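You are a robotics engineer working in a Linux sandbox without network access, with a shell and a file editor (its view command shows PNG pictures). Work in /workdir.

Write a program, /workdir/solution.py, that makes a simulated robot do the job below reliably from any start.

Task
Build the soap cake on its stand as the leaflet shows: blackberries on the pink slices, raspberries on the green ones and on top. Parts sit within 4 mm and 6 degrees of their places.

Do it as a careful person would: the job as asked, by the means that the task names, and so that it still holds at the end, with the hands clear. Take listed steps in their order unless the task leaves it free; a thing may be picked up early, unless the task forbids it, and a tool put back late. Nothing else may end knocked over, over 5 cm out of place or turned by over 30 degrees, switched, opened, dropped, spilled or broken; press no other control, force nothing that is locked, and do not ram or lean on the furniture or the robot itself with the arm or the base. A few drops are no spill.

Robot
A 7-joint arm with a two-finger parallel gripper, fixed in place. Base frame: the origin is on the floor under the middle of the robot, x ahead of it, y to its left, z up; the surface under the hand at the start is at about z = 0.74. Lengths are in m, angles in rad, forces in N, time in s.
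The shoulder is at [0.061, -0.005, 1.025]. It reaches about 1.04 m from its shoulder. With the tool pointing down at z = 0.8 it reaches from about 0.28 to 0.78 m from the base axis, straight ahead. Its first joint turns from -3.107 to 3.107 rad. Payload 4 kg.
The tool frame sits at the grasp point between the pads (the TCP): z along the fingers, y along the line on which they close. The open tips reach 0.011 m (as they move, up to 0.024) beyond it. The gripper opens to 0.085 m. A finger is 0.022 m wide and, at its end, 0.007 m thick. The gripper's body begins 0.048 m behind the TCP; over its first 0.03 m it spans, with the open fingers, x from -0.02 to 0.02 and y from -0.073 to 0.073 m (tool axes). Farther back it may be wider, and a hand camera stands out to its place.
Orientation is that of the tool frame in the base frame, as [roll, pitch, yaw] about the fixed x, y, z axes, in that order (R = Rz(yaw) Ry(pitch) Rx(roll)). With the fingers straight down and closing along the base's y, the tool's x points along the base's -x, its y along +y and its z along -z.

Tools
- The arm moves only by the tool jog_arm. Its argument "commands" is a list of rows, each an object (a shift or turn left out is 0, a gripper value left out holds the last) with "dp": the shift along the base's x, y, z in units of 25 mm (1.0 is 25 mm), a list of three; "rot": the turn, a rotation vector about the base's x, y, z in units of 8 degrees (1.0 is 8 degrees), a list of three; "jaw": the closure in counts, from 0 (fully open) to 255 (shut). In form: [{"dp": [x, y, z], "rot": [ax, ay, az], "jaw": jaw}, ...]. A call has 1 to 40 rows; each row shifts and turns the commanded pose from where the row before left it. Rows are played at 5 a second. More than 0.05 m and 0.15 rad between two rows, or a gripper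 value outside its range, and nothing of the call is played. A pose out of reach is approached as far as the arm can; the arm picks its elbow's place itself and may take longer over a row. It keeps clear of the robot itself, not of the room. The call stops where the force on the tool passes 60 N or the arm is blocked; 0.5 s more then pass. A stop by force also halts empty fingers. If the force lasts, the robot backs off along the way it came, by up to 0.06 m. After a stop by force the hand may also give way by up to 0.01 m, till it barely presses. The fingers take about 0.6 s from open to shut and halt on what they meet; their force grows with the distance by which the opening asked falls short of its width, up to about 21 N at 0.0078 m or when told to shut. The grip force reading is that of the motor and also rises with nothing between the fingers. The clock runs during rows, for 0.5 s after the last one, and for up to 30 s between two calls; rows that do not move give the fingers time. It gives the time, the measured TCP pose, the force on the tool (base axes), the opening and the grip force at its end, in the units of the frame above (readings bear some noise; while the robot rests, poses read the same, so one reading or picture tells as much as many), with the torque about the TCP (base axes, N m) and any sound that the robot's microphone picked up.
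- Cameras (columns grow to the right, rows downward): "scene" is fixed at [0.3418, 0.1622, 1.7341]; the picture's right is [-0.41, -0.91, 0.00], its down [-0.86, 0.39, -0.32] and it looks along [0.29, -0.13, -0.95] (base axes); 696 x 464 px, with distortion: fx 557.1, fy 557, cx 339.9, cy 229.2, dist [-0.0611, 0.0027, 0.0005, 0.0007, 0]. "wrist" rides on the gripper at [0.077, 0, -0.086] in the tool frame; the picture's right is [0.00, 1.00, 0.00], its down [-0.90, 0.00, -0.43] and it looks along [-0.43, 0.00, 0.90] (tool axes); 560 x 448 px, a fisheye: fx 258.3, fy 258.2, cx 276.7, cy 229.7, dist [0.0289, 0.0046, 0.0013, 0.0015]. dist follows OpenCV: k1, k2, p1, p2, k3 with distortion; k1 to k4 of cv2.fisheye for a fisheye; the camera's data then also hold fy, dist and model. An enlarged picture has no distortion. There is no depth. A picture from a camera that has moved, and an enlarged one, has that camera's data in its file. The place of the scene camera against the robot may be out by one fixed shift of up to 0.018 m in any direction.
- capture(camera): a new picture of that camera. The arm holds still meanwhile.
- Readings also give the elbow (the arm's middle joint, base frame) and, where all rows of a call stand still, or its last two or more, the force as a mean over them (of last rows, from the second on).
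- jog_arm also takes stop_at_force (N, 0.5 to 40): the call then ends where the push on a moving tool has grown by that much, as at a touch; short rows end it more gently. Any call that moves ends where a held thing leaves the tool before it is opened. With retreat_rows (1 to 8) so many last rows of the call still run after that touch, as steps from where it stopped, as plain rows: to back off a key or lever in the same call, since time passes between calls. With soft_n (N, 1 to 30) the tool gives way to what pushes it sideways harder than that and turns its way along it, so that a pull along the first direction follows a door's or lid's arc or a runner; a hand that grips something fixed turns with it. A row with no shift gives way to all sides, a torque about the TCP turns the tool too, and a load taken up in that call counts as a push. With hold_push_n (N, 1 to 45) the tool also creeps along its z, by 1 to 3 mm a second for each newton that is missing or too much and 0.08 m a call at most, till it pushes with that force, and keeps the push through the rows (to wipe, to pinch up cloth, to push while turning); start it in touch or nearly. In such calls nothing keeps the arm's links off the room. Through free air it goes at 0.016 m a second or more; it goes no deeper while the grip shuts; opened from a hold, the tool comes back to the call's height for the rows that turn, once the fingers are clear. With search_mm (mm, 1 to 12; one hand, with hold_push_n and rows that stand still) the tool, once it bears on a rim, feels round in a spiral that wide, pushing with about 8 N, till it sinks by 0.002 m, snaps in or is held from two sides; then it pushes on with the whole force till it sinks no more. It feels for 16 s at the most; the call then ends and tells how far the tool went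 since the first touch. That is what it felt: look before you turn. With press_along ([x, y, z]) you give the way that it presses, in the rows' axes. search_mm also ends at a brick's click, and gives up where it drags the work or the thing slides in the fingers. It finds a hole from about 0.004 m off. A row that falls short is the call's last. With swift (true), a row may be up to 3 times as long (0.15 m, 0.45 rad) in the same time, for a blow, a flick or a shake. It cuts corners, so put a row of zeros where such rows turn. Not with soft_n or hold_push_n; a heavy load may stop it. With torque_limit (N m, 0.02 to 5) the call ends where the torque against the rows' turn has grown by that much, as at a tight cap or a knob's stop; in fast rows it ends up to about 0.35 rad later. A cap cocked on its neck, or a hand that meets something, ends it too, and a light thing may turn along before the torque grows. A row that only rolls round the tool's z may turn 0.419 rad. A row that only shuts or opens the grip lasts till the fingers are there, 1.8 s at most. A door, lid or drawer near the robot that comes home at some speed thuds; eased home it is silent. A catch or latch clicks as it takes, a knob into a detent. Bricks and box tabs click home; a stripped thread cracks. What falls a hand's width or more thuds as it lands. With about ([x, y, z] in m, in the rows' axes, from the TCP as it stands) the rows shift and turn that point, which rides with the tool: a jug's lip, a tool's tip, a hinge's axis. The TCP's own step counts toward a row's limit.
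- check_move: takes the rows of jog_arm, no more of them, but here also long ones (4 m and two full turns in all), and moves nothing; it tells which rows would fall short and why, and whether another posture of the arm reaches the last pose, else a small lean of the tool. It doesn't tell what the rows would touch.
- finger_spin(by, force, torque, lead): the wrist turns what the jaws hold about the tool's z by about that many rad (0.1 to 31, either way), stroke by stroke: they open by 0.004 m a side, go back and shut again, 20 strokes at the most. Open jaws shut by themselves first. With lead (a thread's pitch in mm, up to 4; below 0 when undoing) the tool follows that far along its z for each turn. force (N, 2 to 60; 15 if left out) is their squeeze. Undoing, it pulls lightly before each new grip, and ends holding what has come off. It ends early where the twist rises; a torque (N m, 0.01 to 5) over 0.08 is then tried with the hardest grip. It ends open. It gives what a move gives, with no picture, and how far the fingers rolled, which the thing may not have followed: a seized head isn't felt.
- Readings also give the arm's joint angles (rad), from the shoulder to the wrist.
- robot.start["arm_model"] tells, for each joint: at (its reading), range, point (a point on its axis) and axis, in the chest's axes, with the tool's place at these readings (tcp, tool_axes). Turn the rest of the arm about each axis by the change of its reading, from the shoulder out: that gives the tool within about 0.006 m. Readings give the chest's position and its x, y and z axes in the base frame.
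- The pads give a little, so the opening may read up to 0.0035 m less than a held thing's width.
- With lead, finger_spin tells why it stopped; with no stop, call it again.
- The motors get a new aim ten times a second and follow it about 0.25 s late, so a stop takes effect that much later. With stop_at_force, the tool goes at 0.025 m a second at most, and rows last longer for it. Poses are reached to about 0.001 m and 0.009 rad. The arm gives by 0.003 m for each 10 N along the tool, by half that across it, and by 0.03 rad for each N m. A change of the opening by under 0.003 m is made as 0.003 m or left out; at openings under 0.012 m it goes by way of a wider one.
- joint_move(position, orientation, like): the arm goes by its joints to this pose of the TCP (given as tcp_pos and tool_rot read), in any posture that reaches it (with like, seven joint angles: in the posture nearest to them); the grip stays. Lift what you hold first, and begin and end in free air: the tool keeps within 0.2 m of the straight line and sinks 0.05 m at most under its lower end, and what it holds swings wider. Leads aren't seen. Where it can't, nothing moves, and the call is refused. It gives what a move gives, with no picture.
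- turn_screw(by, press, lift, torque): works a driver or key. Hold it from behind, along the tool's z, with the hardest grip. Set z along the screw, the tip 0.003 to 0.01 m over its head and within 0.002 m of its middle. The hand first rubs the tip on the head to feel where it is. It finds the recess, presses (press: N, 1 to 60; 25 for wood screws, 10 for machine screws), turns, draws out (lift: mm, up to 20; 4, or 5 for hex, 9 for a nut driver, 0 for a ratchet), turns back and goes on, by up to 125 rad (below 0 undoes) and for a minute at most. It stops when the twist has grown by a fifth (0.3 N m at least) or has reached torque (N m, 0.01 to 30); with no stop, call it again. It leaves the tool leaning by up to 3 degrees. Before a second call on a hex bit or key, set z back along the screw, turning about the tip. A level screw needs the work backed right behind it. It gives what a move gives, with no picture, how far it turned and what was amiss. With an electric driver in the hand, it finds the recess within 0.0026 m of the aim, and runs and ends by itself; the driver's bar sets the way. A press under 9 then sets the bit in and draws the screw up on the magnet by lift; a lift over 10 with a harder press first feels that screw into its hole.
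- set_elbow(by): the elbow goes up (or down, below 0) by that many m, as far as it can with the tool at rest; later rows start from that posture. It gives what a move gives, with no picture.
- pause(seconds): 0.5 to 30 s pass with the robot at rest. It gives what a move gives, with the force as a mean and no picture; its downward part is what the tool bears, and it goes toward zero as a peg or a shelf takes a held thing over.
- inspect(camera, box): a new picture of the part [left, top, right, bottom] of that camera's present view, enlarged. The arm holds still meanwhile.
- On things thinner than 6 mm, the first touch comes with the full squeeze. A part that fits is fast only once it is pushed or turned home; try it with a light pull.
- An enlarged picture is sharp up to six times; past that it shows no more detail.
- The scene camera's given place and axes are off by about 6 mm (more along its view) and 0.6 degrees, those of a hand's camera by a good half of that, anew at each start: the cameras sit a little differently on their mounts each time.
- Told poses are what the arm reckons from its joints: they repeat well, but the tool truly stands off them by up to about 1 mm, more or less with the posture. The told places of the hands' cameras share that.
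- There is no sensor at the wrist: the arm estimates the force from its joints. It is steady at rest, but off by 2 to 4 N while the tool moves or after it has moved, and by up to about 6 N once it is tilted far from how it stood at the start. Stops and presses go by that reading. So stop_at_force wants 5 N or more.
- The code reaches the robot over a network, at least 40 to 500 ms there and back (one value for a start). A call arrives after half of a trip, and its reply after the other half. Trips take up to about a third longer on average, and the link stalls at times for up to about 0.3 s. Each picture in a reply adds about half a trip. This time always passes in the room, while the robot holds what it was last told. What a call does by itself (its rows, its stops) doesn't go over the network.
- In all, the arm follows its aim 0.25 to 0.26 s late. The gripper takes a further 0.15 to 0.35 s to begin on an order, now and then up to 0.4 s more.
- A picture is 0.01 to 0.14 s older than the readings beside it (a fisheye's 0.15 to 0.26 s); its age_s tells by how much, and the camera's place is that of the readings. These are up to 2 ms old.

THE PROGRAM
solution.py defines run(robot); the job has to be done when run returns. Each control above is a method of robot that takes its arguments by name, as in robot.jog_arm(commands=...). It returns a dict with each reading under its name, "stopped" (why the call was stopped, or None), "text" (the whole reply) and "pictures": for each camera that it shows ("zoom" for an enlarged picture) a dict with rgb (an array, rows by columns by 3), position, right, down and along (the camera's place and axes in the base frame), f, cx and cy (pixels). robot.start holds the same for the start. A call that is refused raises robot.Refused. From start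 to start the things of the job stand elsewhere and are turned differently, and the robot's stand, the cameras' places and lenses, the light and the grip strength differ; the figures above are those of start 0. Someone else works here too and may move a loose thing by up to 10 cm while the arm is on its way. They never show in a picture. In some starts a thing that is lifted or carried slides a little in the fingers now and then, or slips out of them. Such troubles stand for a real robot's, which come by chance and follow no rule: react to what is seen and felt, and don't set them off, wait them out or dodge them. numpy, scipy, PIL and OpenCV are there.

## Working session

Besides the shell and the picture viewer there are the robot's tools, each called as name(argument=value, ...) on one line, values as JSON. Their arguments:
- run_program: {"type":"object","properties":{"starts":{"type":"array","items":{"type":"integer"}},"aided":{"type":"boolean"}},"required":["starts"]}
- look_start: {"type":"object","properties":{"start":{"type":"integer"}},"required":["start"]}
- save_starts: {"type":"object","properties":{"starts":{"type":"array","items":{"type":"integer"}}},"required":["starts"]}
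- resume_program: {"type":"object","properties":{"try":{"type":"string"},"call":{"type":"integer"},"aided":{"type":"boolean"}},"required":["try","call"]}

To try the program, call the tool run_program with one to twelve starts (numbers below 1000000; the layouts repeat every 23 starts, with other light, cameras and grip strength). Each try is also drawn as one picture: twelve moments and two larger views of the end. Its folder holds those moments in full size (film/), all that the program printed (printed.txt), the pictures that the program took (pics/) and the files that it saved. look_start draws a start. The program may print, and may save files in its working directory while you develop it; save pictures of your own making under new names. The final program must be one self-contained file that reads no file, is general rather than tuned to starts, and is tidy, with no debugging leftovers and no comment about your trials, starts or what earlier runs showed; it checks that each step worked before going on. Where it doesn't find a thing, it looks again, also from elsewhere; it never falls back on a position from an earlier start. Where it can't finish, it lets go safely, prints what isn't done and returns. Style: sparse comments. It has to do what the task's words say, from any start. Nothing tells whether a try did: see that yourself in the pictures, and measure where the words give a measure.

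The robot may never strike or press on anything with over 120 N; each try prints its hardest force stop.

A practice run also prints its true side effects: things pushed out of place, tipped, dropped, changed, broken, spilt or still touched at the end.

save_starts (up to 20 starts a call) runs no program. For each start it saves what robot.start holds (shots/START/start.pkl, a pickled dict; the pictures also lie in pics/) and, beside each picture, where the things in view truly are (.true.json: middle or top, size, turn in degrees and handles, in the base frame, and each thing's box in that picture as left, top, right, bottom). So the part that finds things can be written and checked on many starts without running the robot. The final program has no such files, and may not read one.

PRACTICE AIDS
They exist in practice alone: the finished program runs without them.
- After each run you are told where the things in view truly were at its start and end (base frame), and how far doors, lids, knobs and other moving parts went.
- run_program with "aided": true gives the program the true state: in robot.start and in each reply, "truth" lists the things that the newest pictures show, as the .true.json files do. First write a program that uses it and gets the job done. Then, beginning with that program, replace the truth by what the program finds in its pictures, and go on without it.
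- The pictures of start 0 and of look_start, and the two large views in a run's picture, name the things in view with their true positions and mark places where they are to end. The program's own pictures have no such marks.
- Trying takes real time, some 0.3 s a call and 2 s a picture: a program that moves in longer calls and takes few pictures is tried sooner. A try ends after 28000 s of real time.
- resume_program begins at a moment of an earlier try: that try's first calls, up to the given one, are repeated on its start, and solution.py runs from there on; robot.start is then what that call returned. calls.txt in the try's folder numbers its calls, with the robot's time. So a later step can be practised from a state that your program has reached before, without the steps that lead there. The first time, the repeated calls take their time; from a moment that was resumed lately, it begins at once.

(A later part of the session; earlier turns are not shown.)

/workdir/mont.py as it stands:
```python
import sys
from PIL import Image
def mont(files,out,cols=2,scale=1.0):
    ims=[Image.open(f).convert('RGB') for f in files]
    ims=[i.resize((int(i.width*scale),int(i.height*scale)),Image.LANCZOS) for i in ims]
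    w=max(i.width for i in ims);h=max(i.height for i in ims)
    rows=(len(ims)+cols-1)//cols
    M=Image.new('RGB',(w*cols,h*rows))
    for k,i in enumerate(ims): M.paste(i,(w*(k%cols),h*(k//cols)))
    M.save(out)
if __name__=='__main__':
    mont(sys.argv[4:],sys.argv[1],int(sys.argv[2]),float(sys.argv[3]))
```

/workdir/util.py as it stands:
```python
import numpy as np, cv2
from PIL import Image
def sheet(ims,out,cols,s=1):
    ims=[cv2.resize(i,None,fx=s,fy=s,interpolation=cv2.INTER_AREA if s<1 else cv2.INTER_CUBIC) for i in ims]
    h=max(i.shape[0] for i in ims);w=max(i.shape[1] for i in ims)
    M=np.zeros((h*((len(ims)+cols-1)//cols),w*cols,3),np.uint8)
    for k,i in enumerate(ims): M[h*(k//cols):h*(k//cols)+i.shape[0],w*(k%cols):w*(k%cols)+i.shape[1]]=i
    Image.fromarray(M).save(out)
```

View /workdir/tmp/a.png

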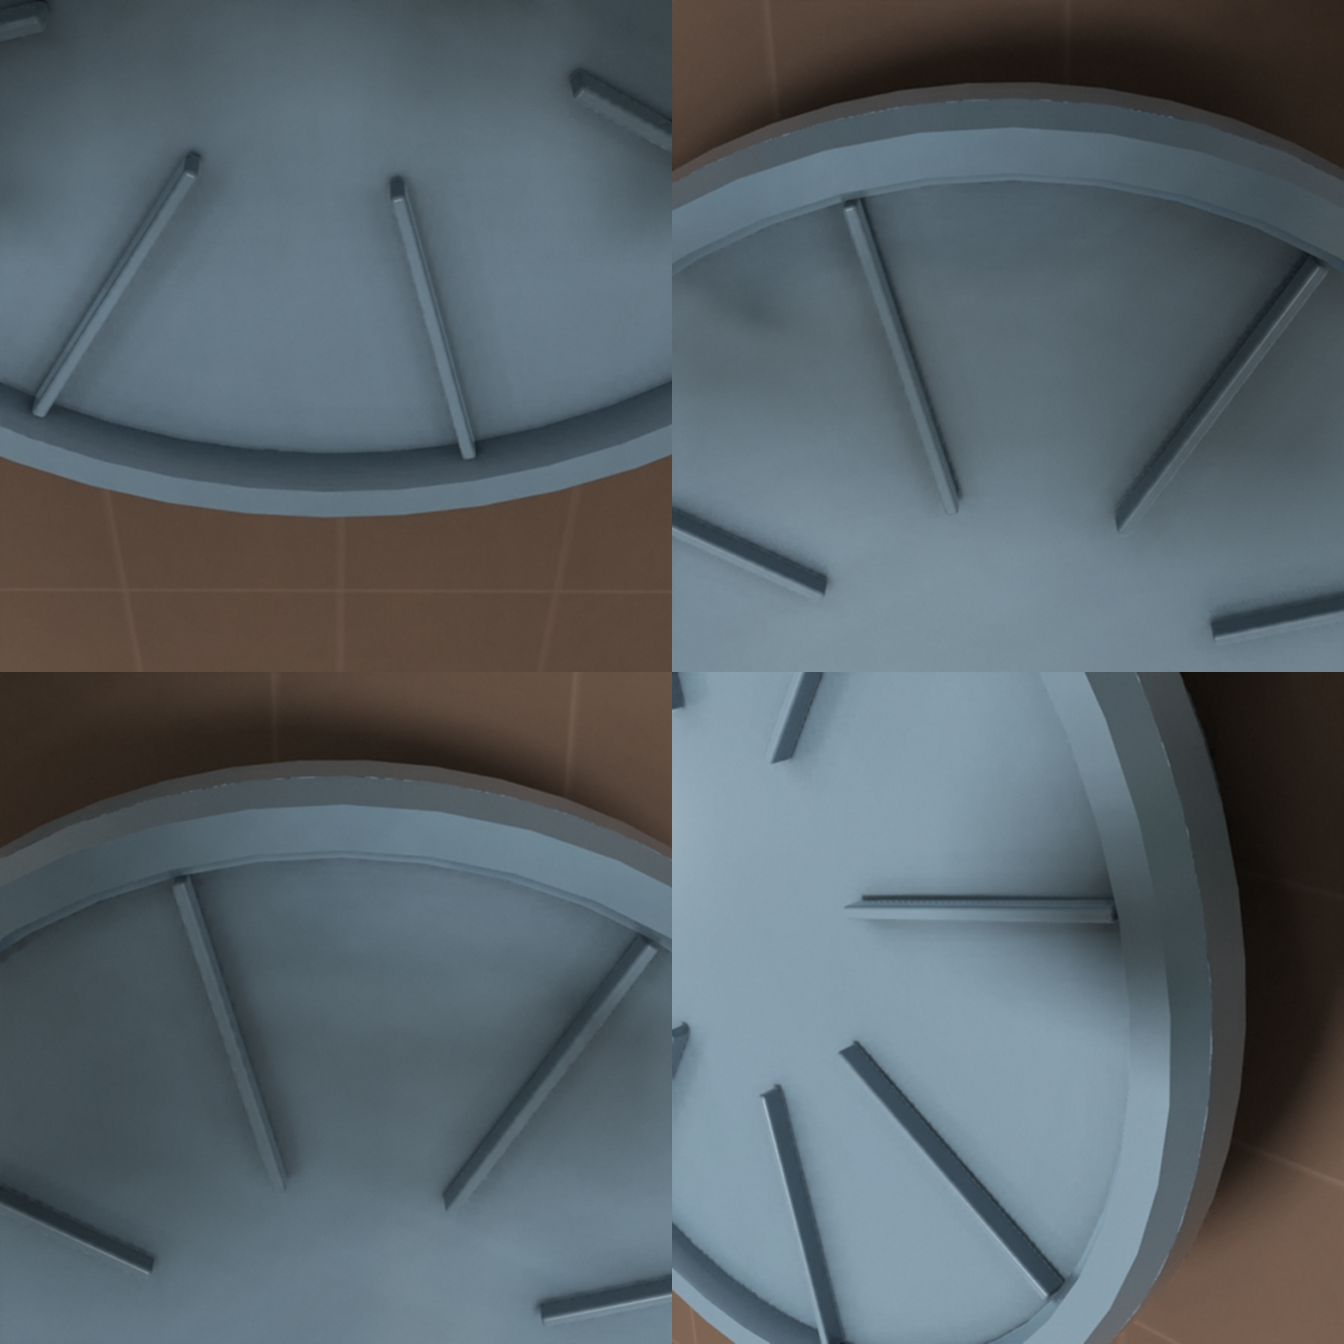

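View /workdir/tmp/b.png

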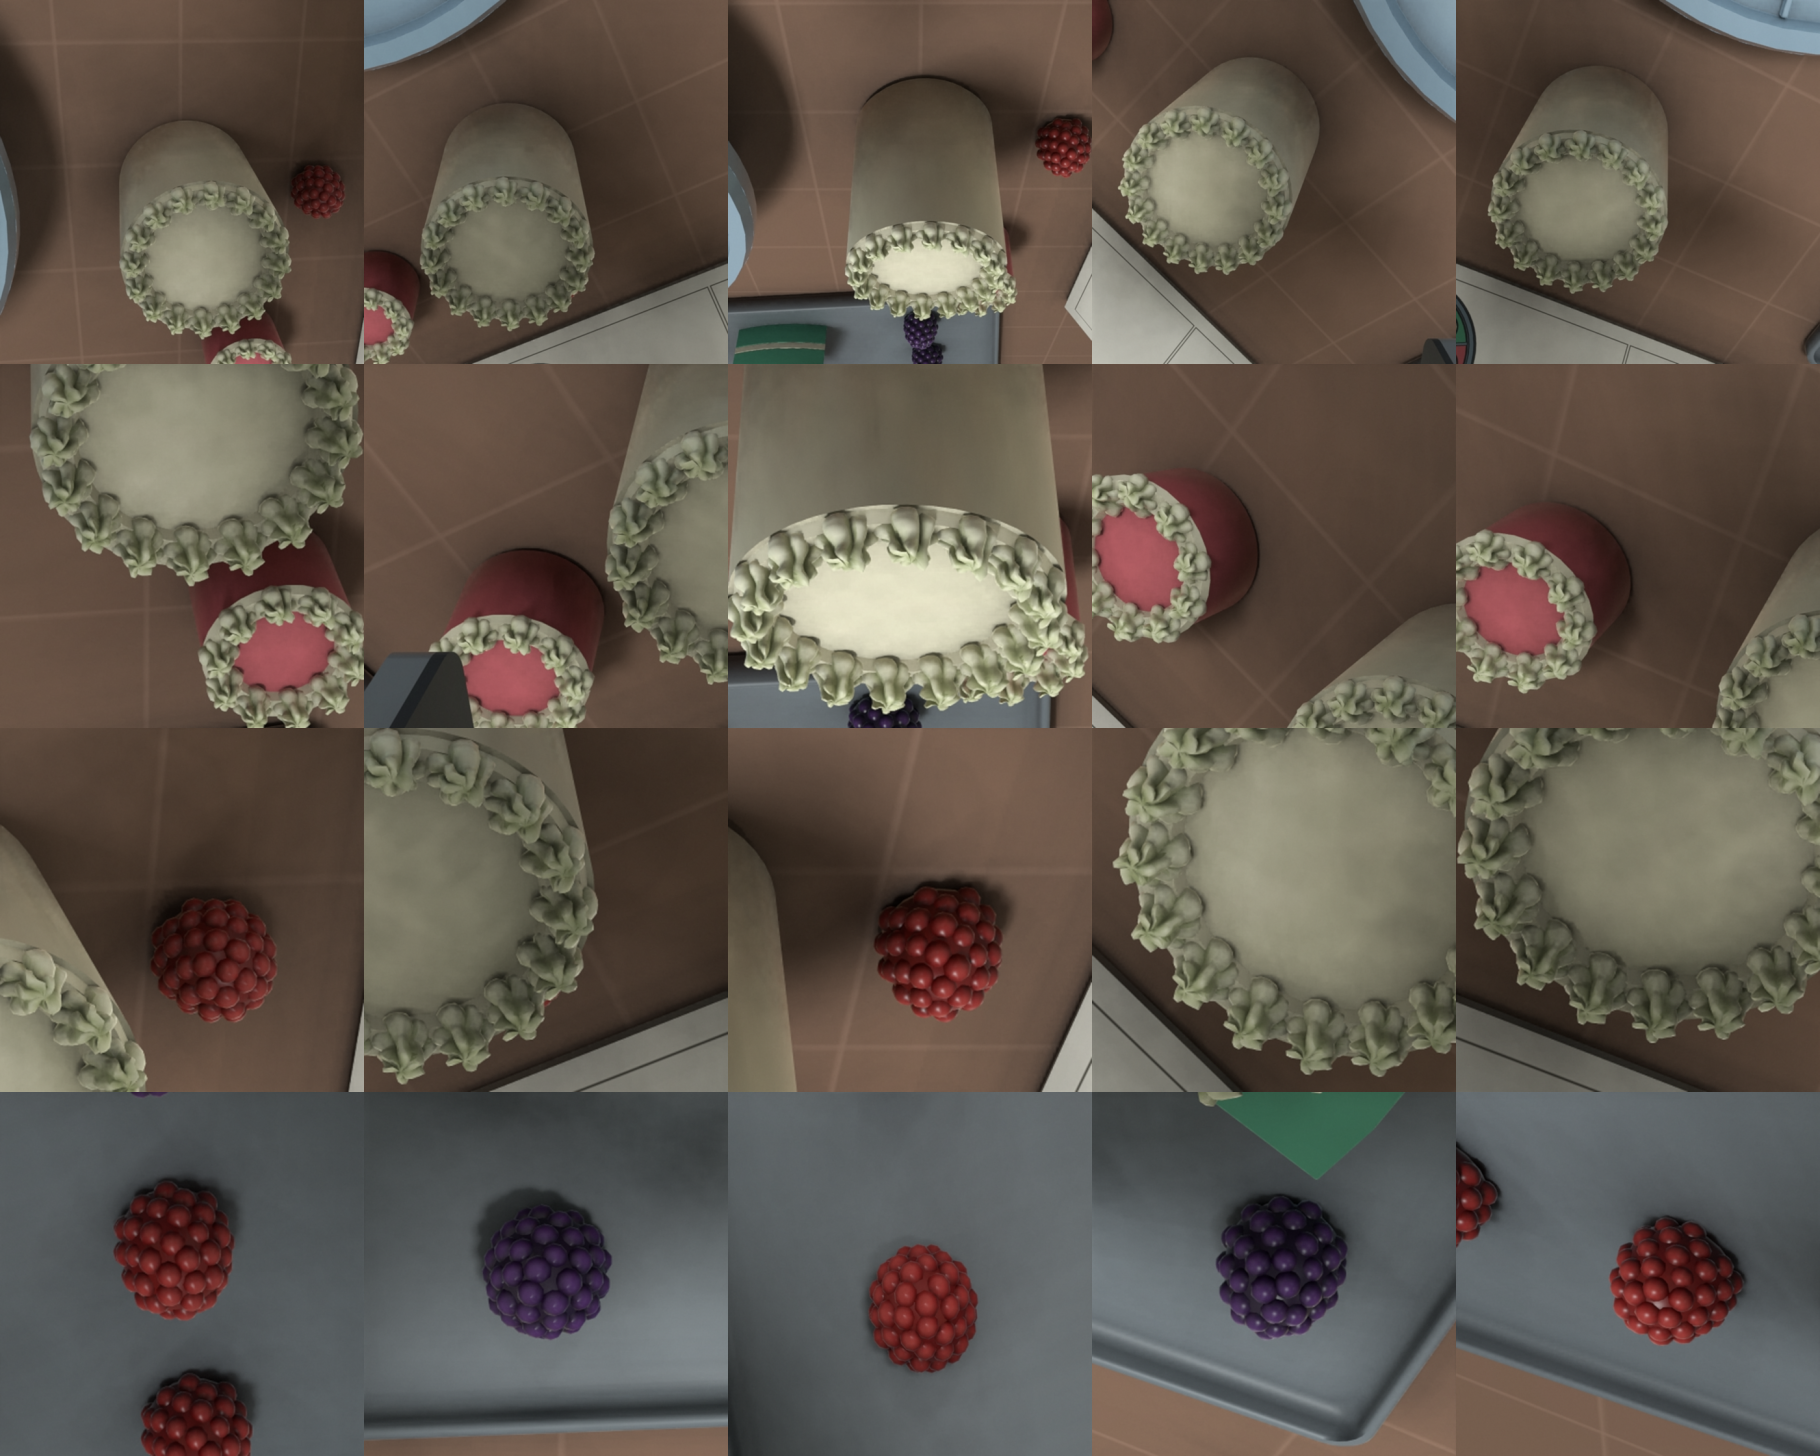

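```bash
cd /workdir; cat > geo.py <<'EOF'
import numpy as np, cv2, pickle
from scipy.spatial.transform import Rotation as Rot
from scipy.optimize import least_squares
from util import *
def cam(pic,c):
    M=np.array([pic['right'],pic['down'],pic['along']]); u,_,v=np.linalg.svd(M); M=u@v
    return pic['position']+c[:3]@M, Rot.from_rotvec(c[3:6]).as_matrix()@M
def proj(pic,c,P):
    C,M=cam(pic,c); q=(P-C)@M.T
    return q[:,:2]/q[:,2:]*pic['f']*(1+(c[6] if len(c)>6 else 0))+[pic['cx'],pic['cy']]
def feat(pic):
    if 'F' not in pic:
        l=np.log(cv2.GaussianBlur(pic['rgb'].astype(np.float32),(0,0),1.0)+12)
        pic['F']=np.dstack([l.mean(2),l[...,0]-l[...,1],l[...,2]-l[...,1]])
    return pic['F']
def search(pic,c,P,O,W,reach):
    uv=proj(pic,c,P); t=proj(pic,c,P+O[:,0]*1e-4)-uv; t/=np.linalg.norm(t,axis=1,keepdims=True)
    n=np.c_[t[:,1],-t[:,0]]; o=proj(pic,c,P+O[:,1]*1e-4)-uv; n*=np.sign((n*o).sum(1))[:,None]
    s=np.arange(-reach-1,reach+1.01,0.5)
    pr=0
    for k in (-2,0,2):
        g=(uv[:,None]+n[:,None]*s[None,:,None]+t[:,None]*k).astype(np.float32)
        pr=pr+cv2.remap(feat(pic),g[...,0],g[...,1],cv2.INTER_LINEAR,borderMode=cv2.BORDER_REPLICATE)/3
    d=pr[:,2:]-pr[:,:-2]; s=s[1:-1]
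    sc=(d*W[:,None]).sum(2)
    k=(sc*np.exp(-0.5*(s/reach)**2))[:,1:-1].argmax(1)+1; i=np.arange(len(k))
    a,b,e=sc[i,k-1],sc[i,k],sc[i,k+1]
    off=s[k]+0.5*np.clip((a-e)/(2*(a-2*b+e)-1e-9),-1,1)
    h,w=pic['rgb'].shape[:2]
    ok=(b>0.02)&(uv>3).all(1)&(uv<[w-3,h-3]).all(1)
    return uv+n*off[:,None],n,ok
def draw(pic,c,P,s=2,col=(255,255,0),im=None):
    if im is None: im=cv2.resize(pic['rgb'],None,fx=s,fy=s,interpolation=cv2.INTER_CUBIC)
    for u in proj(pic,c,P): cv2.circle(im,tuple(np.round(((u+.5)*s-.5)*16).astype(int)),16,col,-1,cv2.LINE_AA,4)
    return im
def rz(a): return Rot.from_euler('z',a).as_matrix()
def bundle(pics,x0,free,model,reaches,prior=None):
    x=np.array(x0,float); free=np.array(free)
    for reach in reaches:
        obs=[]
        for j,p in enumerate(pics):
            P,O,W,vis=model(x,cam(p,x[:7])[0],j)
            m,n,ok=search(p,x[:7],P,O,W,reach); obs.append((m,n,ok&vis))
        def res(y):
            z=x.copy(); z[free]=y
            r=[((proj(p,z[:7],model(z,None,j)[0])-m)*n).sum(1)[ok] for j,(p,(m,n,ok)) in enumerate(zip(pics,obs))]
            return np.concatenate(r+([prior(z)] if prior else []))
        r=least_squares(res,x[free],loss='cauchy',f_scale=max(1,reach/5),x_scale=1e-3,max_nfev=10)
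        x[free]=r.x
    print('n',len(r.fun),'median',np.median(abs(r.fun)),'inl',np.mean(abs(r.fun)<1.5))
    return x
EOF
cat > fit_slice.py <<'EOF'
from geo import *
L=pickle.load(open('runs/004_start0/log.pkl','rb'))
pics=[l['pic'] for l in L if l['tag']=='slice']
# x: cam7, x,y,z0,yaw, rin(11), Rout(12), gap(13), H(14), s1,s2,sw (15,16,17), half(18), apex fixed
def outline(x):
    rin,R,g,ha=x[11],x[12],x[13],x[18]
    yi=rin*np.tan(ha)-g/np.cos(ha); ao=ha-np.arcsin(g/R)
    V=[(rin,yi),(rin,-yi)]+[(R*np.cos(a),R*np.sin(a)) for a in np.linspace(-ao,ao,9)]
    return np.array(V)-[0.054,0]
def model(x,C,j):
    V=outline(x); P=[];O=[];W=[];vis=[]
    R=rz(x[10]); T=np.array([x[7],x[8],x[9]])+x[19+3*j:22+3*j]; Z=np.array([0,0,1.])
    Cl=None if C is None else (C-T)@R
    for i in range(len(V)):
        a,b=V[i],V[(i+1)%len(V)]; t=np.r_[b-a,0]; ln=np.linalg.norm(t); t/=ln; n=np.cross(t,Z)
        N=10 if i==0 else 20 if i in (1,len(V)-1) else 3
        face=0 if C is None else (Cl-np.r_[a,0.025])@n/np.linalg.norm(Cl-np.r_[a,0.025])
        for u in (np.arange(N)+.5)/N:
            p=a+(b-a)*u
            for z,o,w,v in [(x[14],n,(-1,0,0) if face>0.1 else (0,1,0),abs(face)>0.1),(0,-Z,(0,1,0),face>0.2),(x[15]-x[17],-Z,(0,-1,0),face>.3),(x[15]+x[17],Z,(0,-1,0),face>.3),(x[16]-x[17],-Z,(0,-1,0),face>.3),(x[16]+x[17],Z,(0,-1,0),face>.3)]:
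                if C is not None and z==x[14] and face<0:
                    q=np.r_[p,z]; q=q+(Cl-q)*0.007/(Cl[2]-z)
                    v=v and np.hypot(q[0]-0.003,q[1])>0.021
                P.append([*p,z]);O.append([t,o]);W.append(w);vis.append(v)
    return np.array(P)@R.T+T,np.array(O)@R.T,np.array(W,float),np.array(vis)
x=np.r_[np.zeros(7),0.532,0.219,0.744,-np.pi/2,0.028,0.080,0.001,0.046,0.015,0.031,0.0015,np.pi/8,np.zeros(24)]
if __name__=='__main__':
    prior=lambda z:np.r_[z[19:]/0.0002]
    x=bundle(pics,x,[0,1,2,3,4,5,7,8,10,14],model,[30,25,20,12,8])
    print(np.round(x[:19],4))
    x=bundle(pics,x,[0,1,2,3,4,5,7,8,9,10,11,12,13,14,15,16,17],model,[10,8,5,4])
    print(np.round(x[:19],4))
    x=bundle(pics,x,[0,1,2,3,4,5,7,8,9,10,11,12,13,14,15,16,17,18]+list(range(19,43)),model,[4,3],prior)
    print(np.round(x,4)); print(np.round(outline(x)*1000,2))
    np.save('tmp/xs.npy',x)
    ims=[]
    for j,p in enumerate(pics):
        P,O,W,vis=model(x,cam(p,x)[0],j); ims.append(draw(p,x[:7],P[vis],1))
    sheet(ims,'tmp/a.png',4,0.85)
EOF
time python3 fit_slice.py
```

```text
n 796 median 0.9603110189451195 inl 0.6884422110552764
[ 3.0000e-04 -4.0000e-04 -3.1000e-03  1.0000e-03 -6.0000e-04  2.7000e-03
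  0.0000e+00  5.3210e-01  2.1860e-01  7.4400e-01 -1.5647e+00  2.8000e-02
  8.0000e-02  1.0000e-03  4.7200e-02  1.5000e-02  3.1000e-02  1.5000e-03
  3.9270e-01]
n 811 median 0.32016215385524327 inl 0.9408138101109741
[ 7.0000e-04 -4.0000e-04 -3.7000e-03  1.8000e-03  8.0000e-04  0.0000e+00
  0.0000e+00  5.3210e-01  2.2040e-01  7.4450e-01 -1.5691e+00  2.9900e-02
  8.1800e-02  1.5000e-03  4.6900e-02  1.4800e-02  3.1500e-02  2.2000e-03
  3.9270e-01]
n 837 median 0.2520866250719735 inl 0.986857825567503
[ 8.0000e-04 -3.0000e-04 -1.2600e-02  1.5000e-03  1.3000e-03  1.0000e-04
  0.0000e+00  5.3210e-01  2.2310e-01  7.4290e-01 -1.5695e+00  3.1200e-02
  8.5700e-02  1.6000e-03  4.9200e-02  1.5500e-02  3.3100e-02  2.4000e-03
  3.9280e-01  1.0000e-04 -3.0000e-04 -1.0000e-04 -0.0000e+00  1.0000e-04
  5.0000e-04  0.0000e+00 -1.0000e-04 -2.0000e-04  0.0000e+00 -0.0000e+00
  6.0000e-04 -1.0000e-04  1.0000e-04 -1.0000e-04  0.0000e+00 -0.0000e+00
 -1.0000e-04 -0.0000e+00 -1.0000e-04  1.0000e-04  0.0000e+00  1.0000e-04
  1.0000e-04]
[[-22.76  11.26]
 [-22.76 -11.26]
 [ 25.73 -31.35]
 [ 28.31 -23.76]
 [ 30.17 -15.96]
 [ 31.29  -8.01]
 [ 31.67   0.  ]
 [ 31.29   8.01]
 [ 30.17  15.96]
 [ 28.31  23.76]
 [ 25.73  31.35]]
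real	0m27.665s
user	0m30.219s
sys	0m0.262s
```

View /workdir/tmp/a.png

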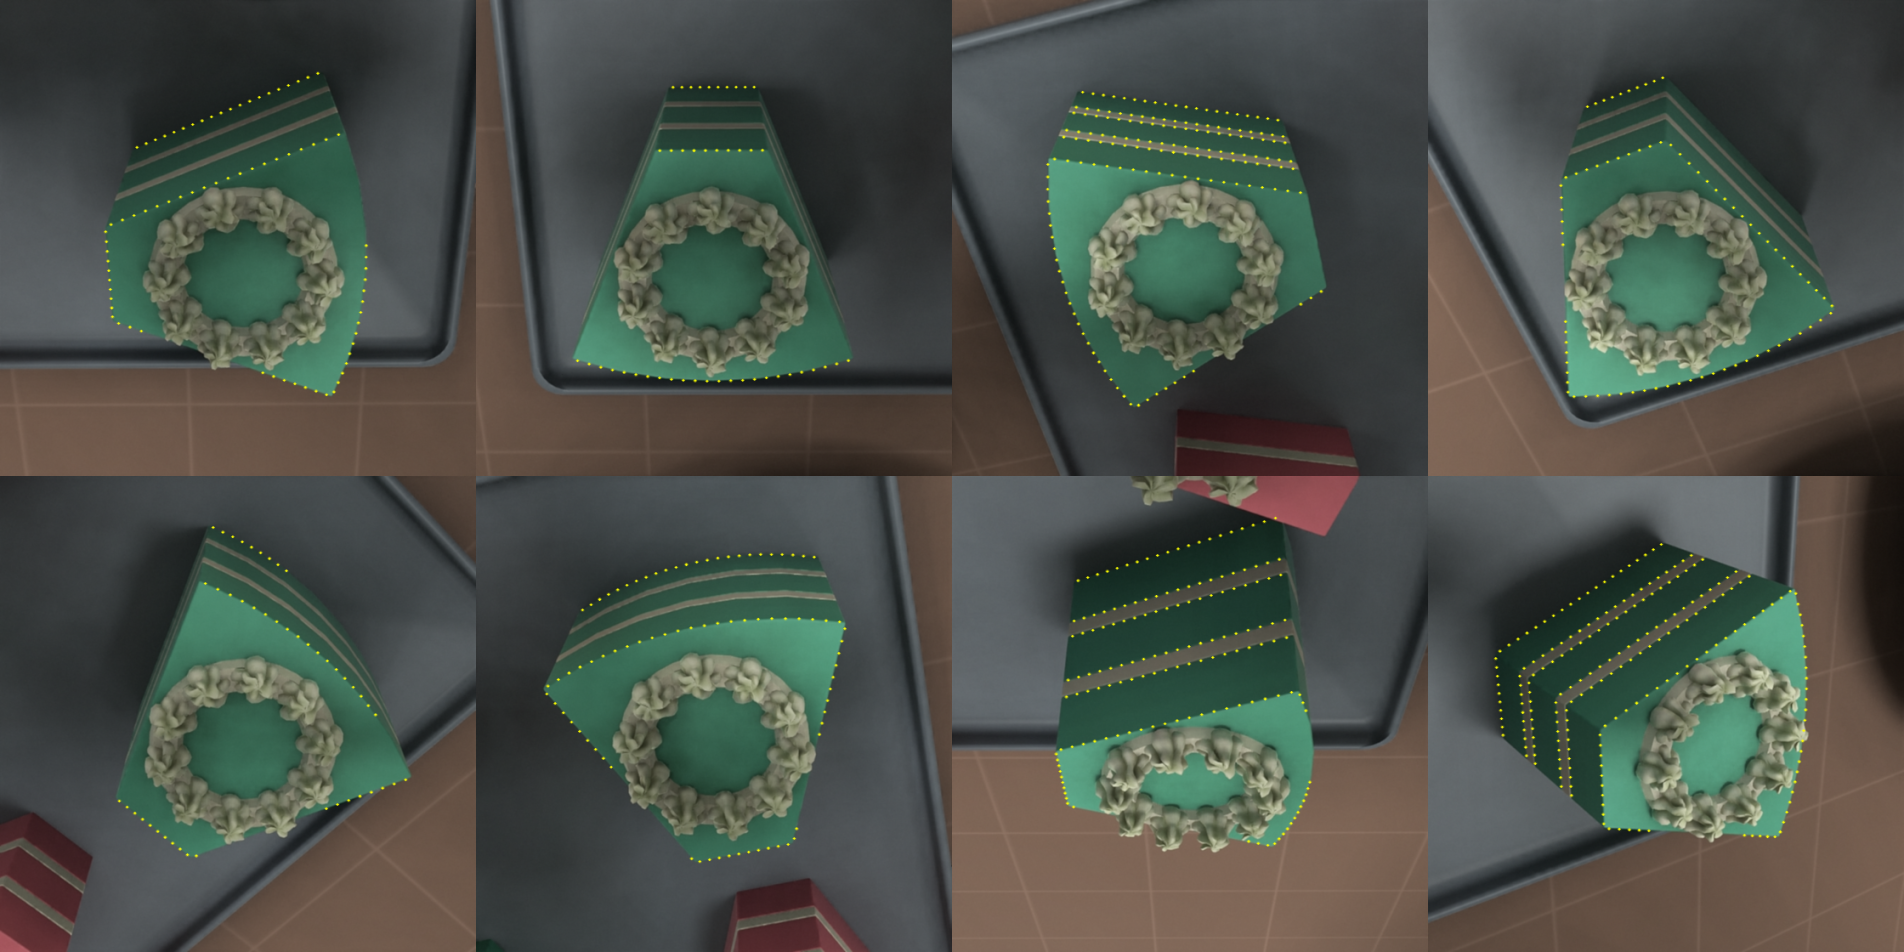

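```bash
cd /workdir; cat > fit_stand.py <<'EOF'
from geo import *
np.set_printoptions(suppress=True,linewidth=150)
L=pickle.load(open('runs/004_start0/log.pkl','rb'))+pickle.load(open('runs/005_start0/log.pkl','rb'))
pics=[l['pic'] for l in L if l['tag'] in('stand','rim')]
# x: cam7, x,y,yaw(9), circles (r,z): top-inner 10,11; top-outer 12,(11); chamfer 13,14; floor 15,16; side bottom 17,18
A=np.linspace(0,2*np.pi,90,endpoint=False); U=np.c_[np.cos(A),np.sin(A),0*A]; T=np.c_[-np.sin(A),np.cos(A),0*A]; Z=np.tile([0,0,1.],(90,1))
def model(x,C,j):
    c=np.array([x[7],x[8],0])+x[19+3*j:22+3*j]; P=[];O=[];W=[];vis=[]
    if C is not None:
        v=C-(c+U*0.09+[0,0,0.79]); s=(v*U).sum(1)/v[:,2]
    else: s=A*0
    for r,z,o,w,ok in [(x[10],x[11],U,(1,0,0),s<-0.25),(x[12],x[11],U,(0,1,0),s<-0.9),(x[12],x[11],U,(-1,0,0),s>-0.2),(x[15],x[16],U,(-1,0,0),s<-0.25),(x[13],x[14],U,(0,1,0),(s>-0.45)&(s<0.0)),(x[17],x[18],U,(-1,0,0),s>0.4)]:
        P.append(c+U*r+Z*z);O.append(np.stack([T,o],1));W.append(np.tile(w,(90,1)));vis.append(ok)
    return np.concatenate(P),np.concatenate(O),np.concatenate(W).astype(float),np.concatenate(vis)
x=np.r_[0.0007,-0.0004,-0.0037,0.0018,0.0008,0,0,0.55,0.033,np.radians(-98),0.085,0.792,0.091,0.094,0.785,0.084,0.782,0.094,0.776,np.zeros(3*len(pics))]
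if __name__=='__main__':
    prior=lambda z:np.r_[z[19:]/0.0001]
    x=bundle(pics,x,[7,8,10,12,13,15,17],model,[8,6,5,4]); print(np.round(x[:19],4))
    x=bundle(pics,x,[7,8,10,11,12,13,14,15,16,17,18],model,[5,4,4,3]); print(np.round(x[:19],4))
    x=bundle(pics,x,[0,1,2,3,4,5,7,8,10,11,12,13,14,15,16,17,18]+list(range(19,len(x))),model,[4,3],prior); print(np.round(x,4))
    np.save('tmp/xst.npy',x)
    ims=[]
    for j,p in list(enumerate(pics))[-6:]:
        P,O,W,vis=model(x,cam(p,x)[0],j); ims.append(draw(p,x[:7],P[vis],1.2))
    sheet(ims,'tmp/a.png',3,1)
EOF
time python3 fit_stand.py
```

```text
n 2229 median 0.9036087626445635 inl 0.7258860475549573
[ 0.0007 -0.0004 -0.0037  0.0018  0.0008  0.      0.      0.5499  0.0327 -1.7104  0.0848  0.792   0.0912  0.0933  0.785   0.0849  0.782   0.0926
  0.776 ]
n 2234 median 0.5381176301523385 inl 0.8728737690241719
[ 0.0007 -0.0004 -0.0037  0.0018  0.0008  0.      0.      0.5499  0.0328 -1.7104  0.085   0.7917  0.0913  0.0918  0.7907  0.083   0.7859  0.0926
  0.7759]
n 2276 median 0.19497361334256452 inl 0.9521089630931459
[ 0.0008 -0.0001 -0.0052 -0.0002  0.0003  0.0011  0.      0.5501  0.0327 -1.7104  0.0855  0.7915  0.0918  0.0926  0.79    0.0836  0.7855  0.0938
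  0.7773  0.0002 -0.      0.0008  0.0003 -0.      0.0006 -0.     -0.     -0.     -0.     -0.     -0.0001 -0.0001  0.      0.0007 -0.0001 -0.
 -0.0002  0.0003  0.0007 -0.     -0.     -0.0001  0.      0.0001 -0.     -0.0002  0.      0.0004  0.0007 -0.      0.      0.     -0.     -0.
  0.0002  0.0005  0.     -0.      0.      0.0001  0.      0.0005  0.      0.    ]
real	0m8.867s
user	0m12.231s
sys	0m0.311s
```

View /workdir/tmp/a.png

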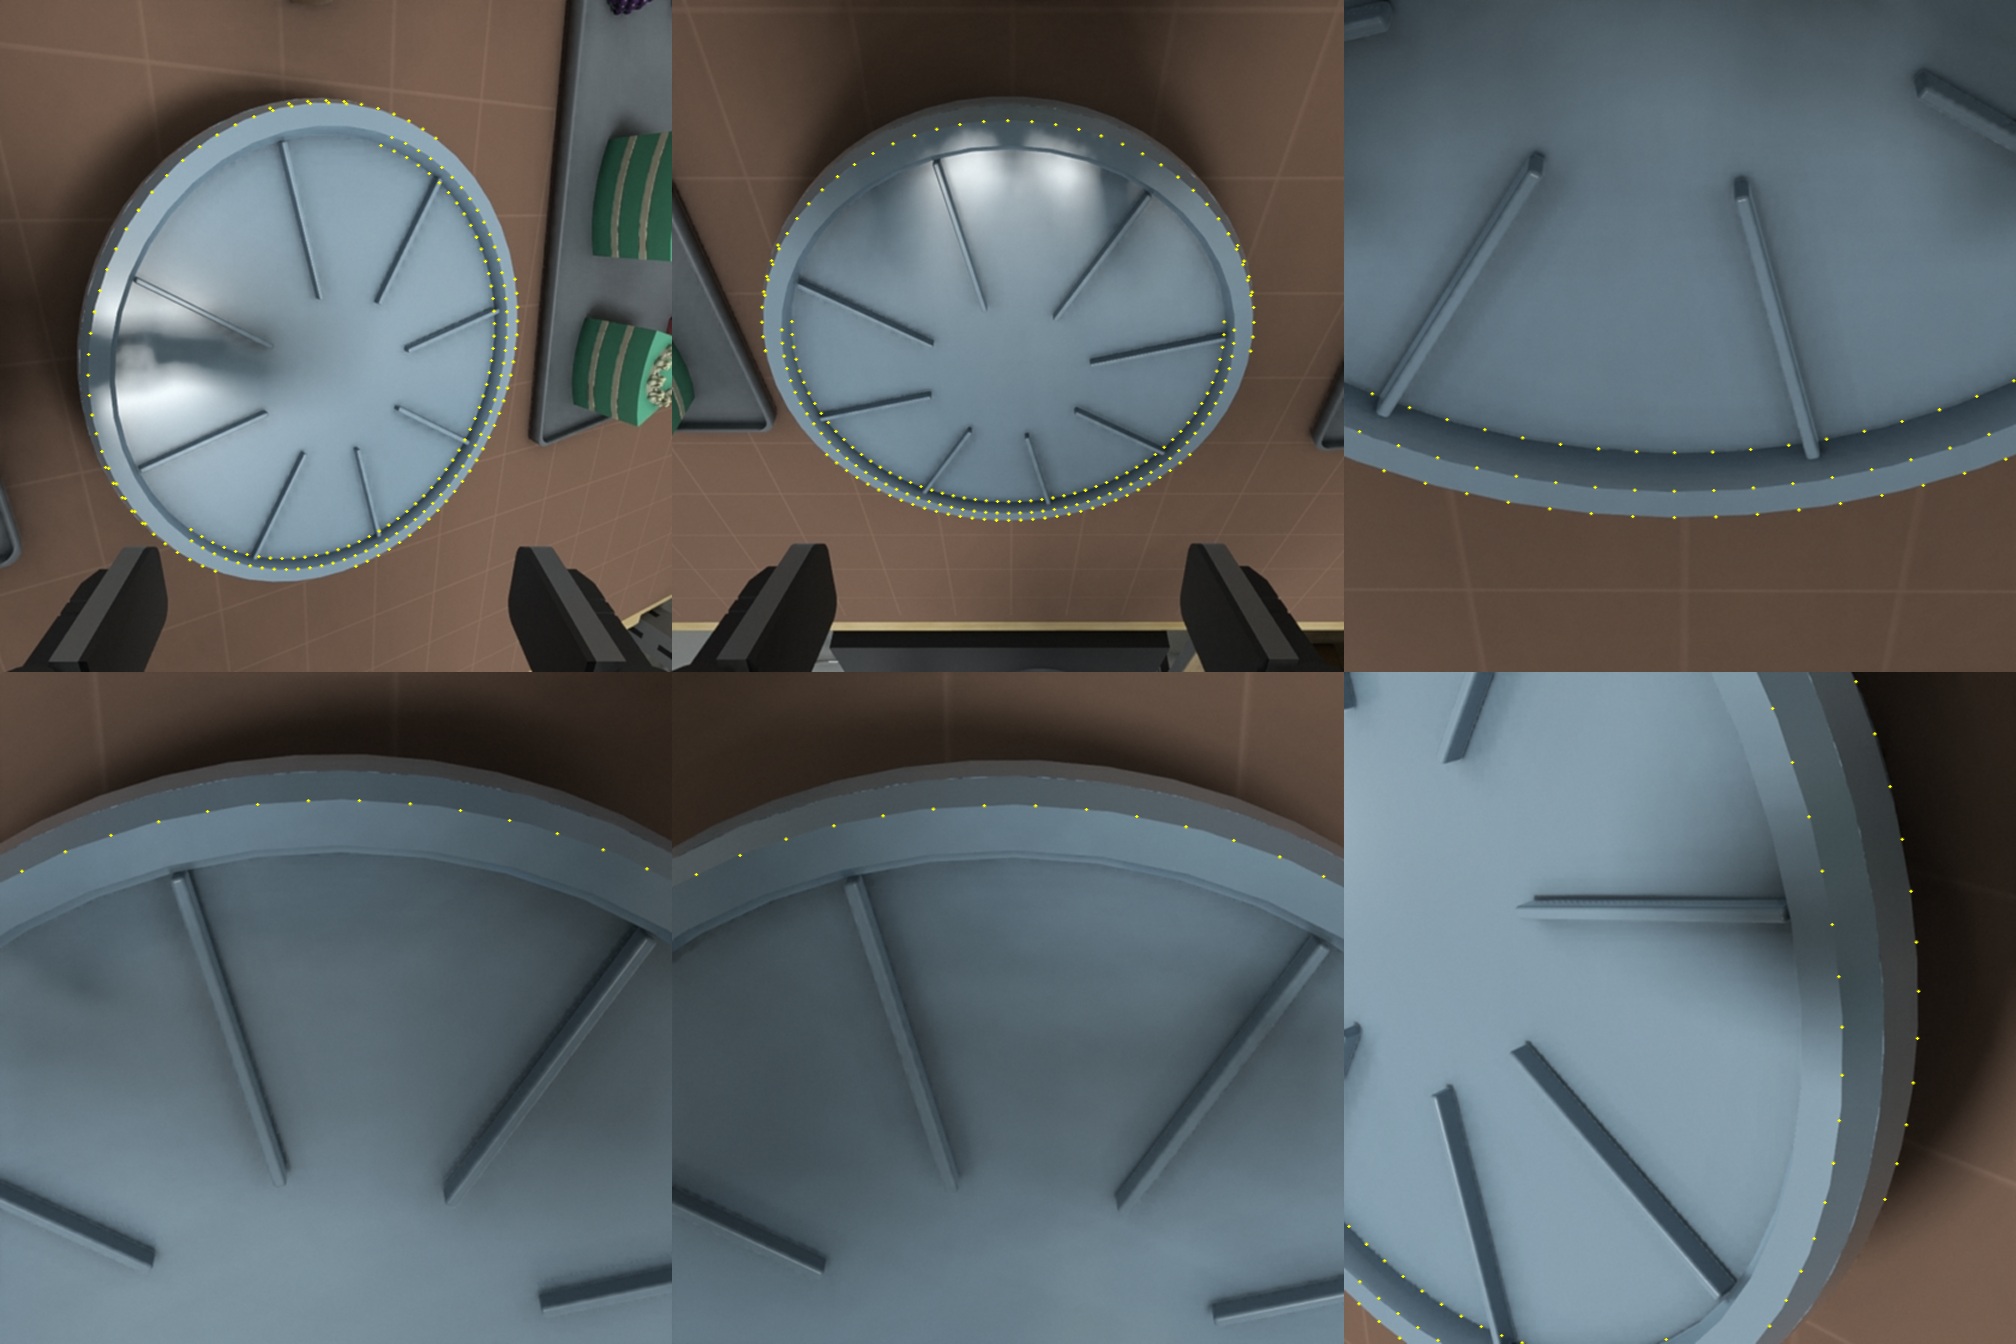

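```bash
cd /workdir; cat > fit2.py <<'EOF'
from fit_stand import *
x=np.load('tmp/xst.npy'); x[19:]=0
prior=lambda z:np.r_[z[19:]/0.0001]
x=bundle(pics,x,[0,1,2,3,4,5,6,7,8,10,11,12,13,14,15,16,17,18]+list(range(19,len(x))),model,[4,3],prior); print(np.round(x,4))
np.save('tmp/xst2.npy',x)
c=x[:7].copy()
def ortho(pic,c,ctr,z,half,n=600,ang=0):
    g=np.linspace(-half,half,n); X,Y=np.meshgrid(g,-g)
    P=np.c_[X.ravel(),Y.ravel(),0*X.ravel()]@rz(ang).T+[ctr[0],ctr[1],z]
    uv=proj(pic,c,P).astype(np.float32).reshape(n,n,2)
    im=cv2.remap(pic['rgb'],uv[...,0],uv[...,1],cv2.INTER_CUBIC)
    for k in np.arange(-0.1,0.101,0.01):
        u=int(round((k+half)/(2*half)*(n-1)))
        if 0<=u<n:
            im[u,::6]=(255,255,0); im[::6,u]=(255,255,0)
    return im
sl=[l['pic'] for l in L if l['tag']=='slice']
ims=[ortho(sl[k],c,(0.5321,0.2204+0.054-0.056),z,0.04,ang=-np.pi/2) for k,z in [(0,0.7925),(1,0.7925),(2,0.797)]]
ims+=[ortho(pics[k],c,(0.5501+0.057*np.cos(a),0.0327+0.057*np.sin(a)),z,0.04,ang=a) for k,z,a in [(12,0.789,np.radians(59.5)),(12,0.789,np.radians(104.5)),(12,0.786,np.radians(149.5))]]
sheet(ims,'tmp/a.png',3,1)
# cylinders
for tag,x0 in [('core',[0.702,0.04,0.026,0.07]),('tier',[0.712,-0.045,0.017,0.028])]:
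    ps=[l['pic'] for l in L if l['tag']==tag]
    ims=[]
    for p in ps:
        P=np.concatenate([np.r_[x0[:2],z]+U*x0[2] for z in (0.74,0.74+x0[3])]); ims.append(draw(p,c,P,1))
    sheet(ims,f'tmp/{tag}.png',5,0.7)
EOF
time python3 fit2.py; python3 mont.py tmp/b.png 1 1 tmp/core.png tmp/tier.png
```

```text
n 2277 median 0.18573382255555265 inl 0.9538866930171278
[ 0.0005  0.0001 -0.0067 -0.0015  0.0003  0.0012  0.0055  0.5504  0.033  -1.7104  0.0857  0.7913  0.0921  0.0928  0.7899  0.0838  0.7853  0.0941
  0.777  -0.      0.     -0.      0.0003 -0.      0.0006 -0.0005  0.     -0.     -0.0007 -0.0004 -0.     -0.0006  0.      0.0002 -0.0001 -0.0004
 -0.0002  0.      0.     -0.     -0.     -0.0001  0.      0.     -0.      0.      0.      0.0004  0.0006 -0.0001  0.      0.     -0.     -0.
  0.0005  0.     -0.0004  0.      0.     -0.     -0.      0.      0.0004 -0.    ]
real	0m6.269s
user	0m7.666s
sys	0m0.361s
```

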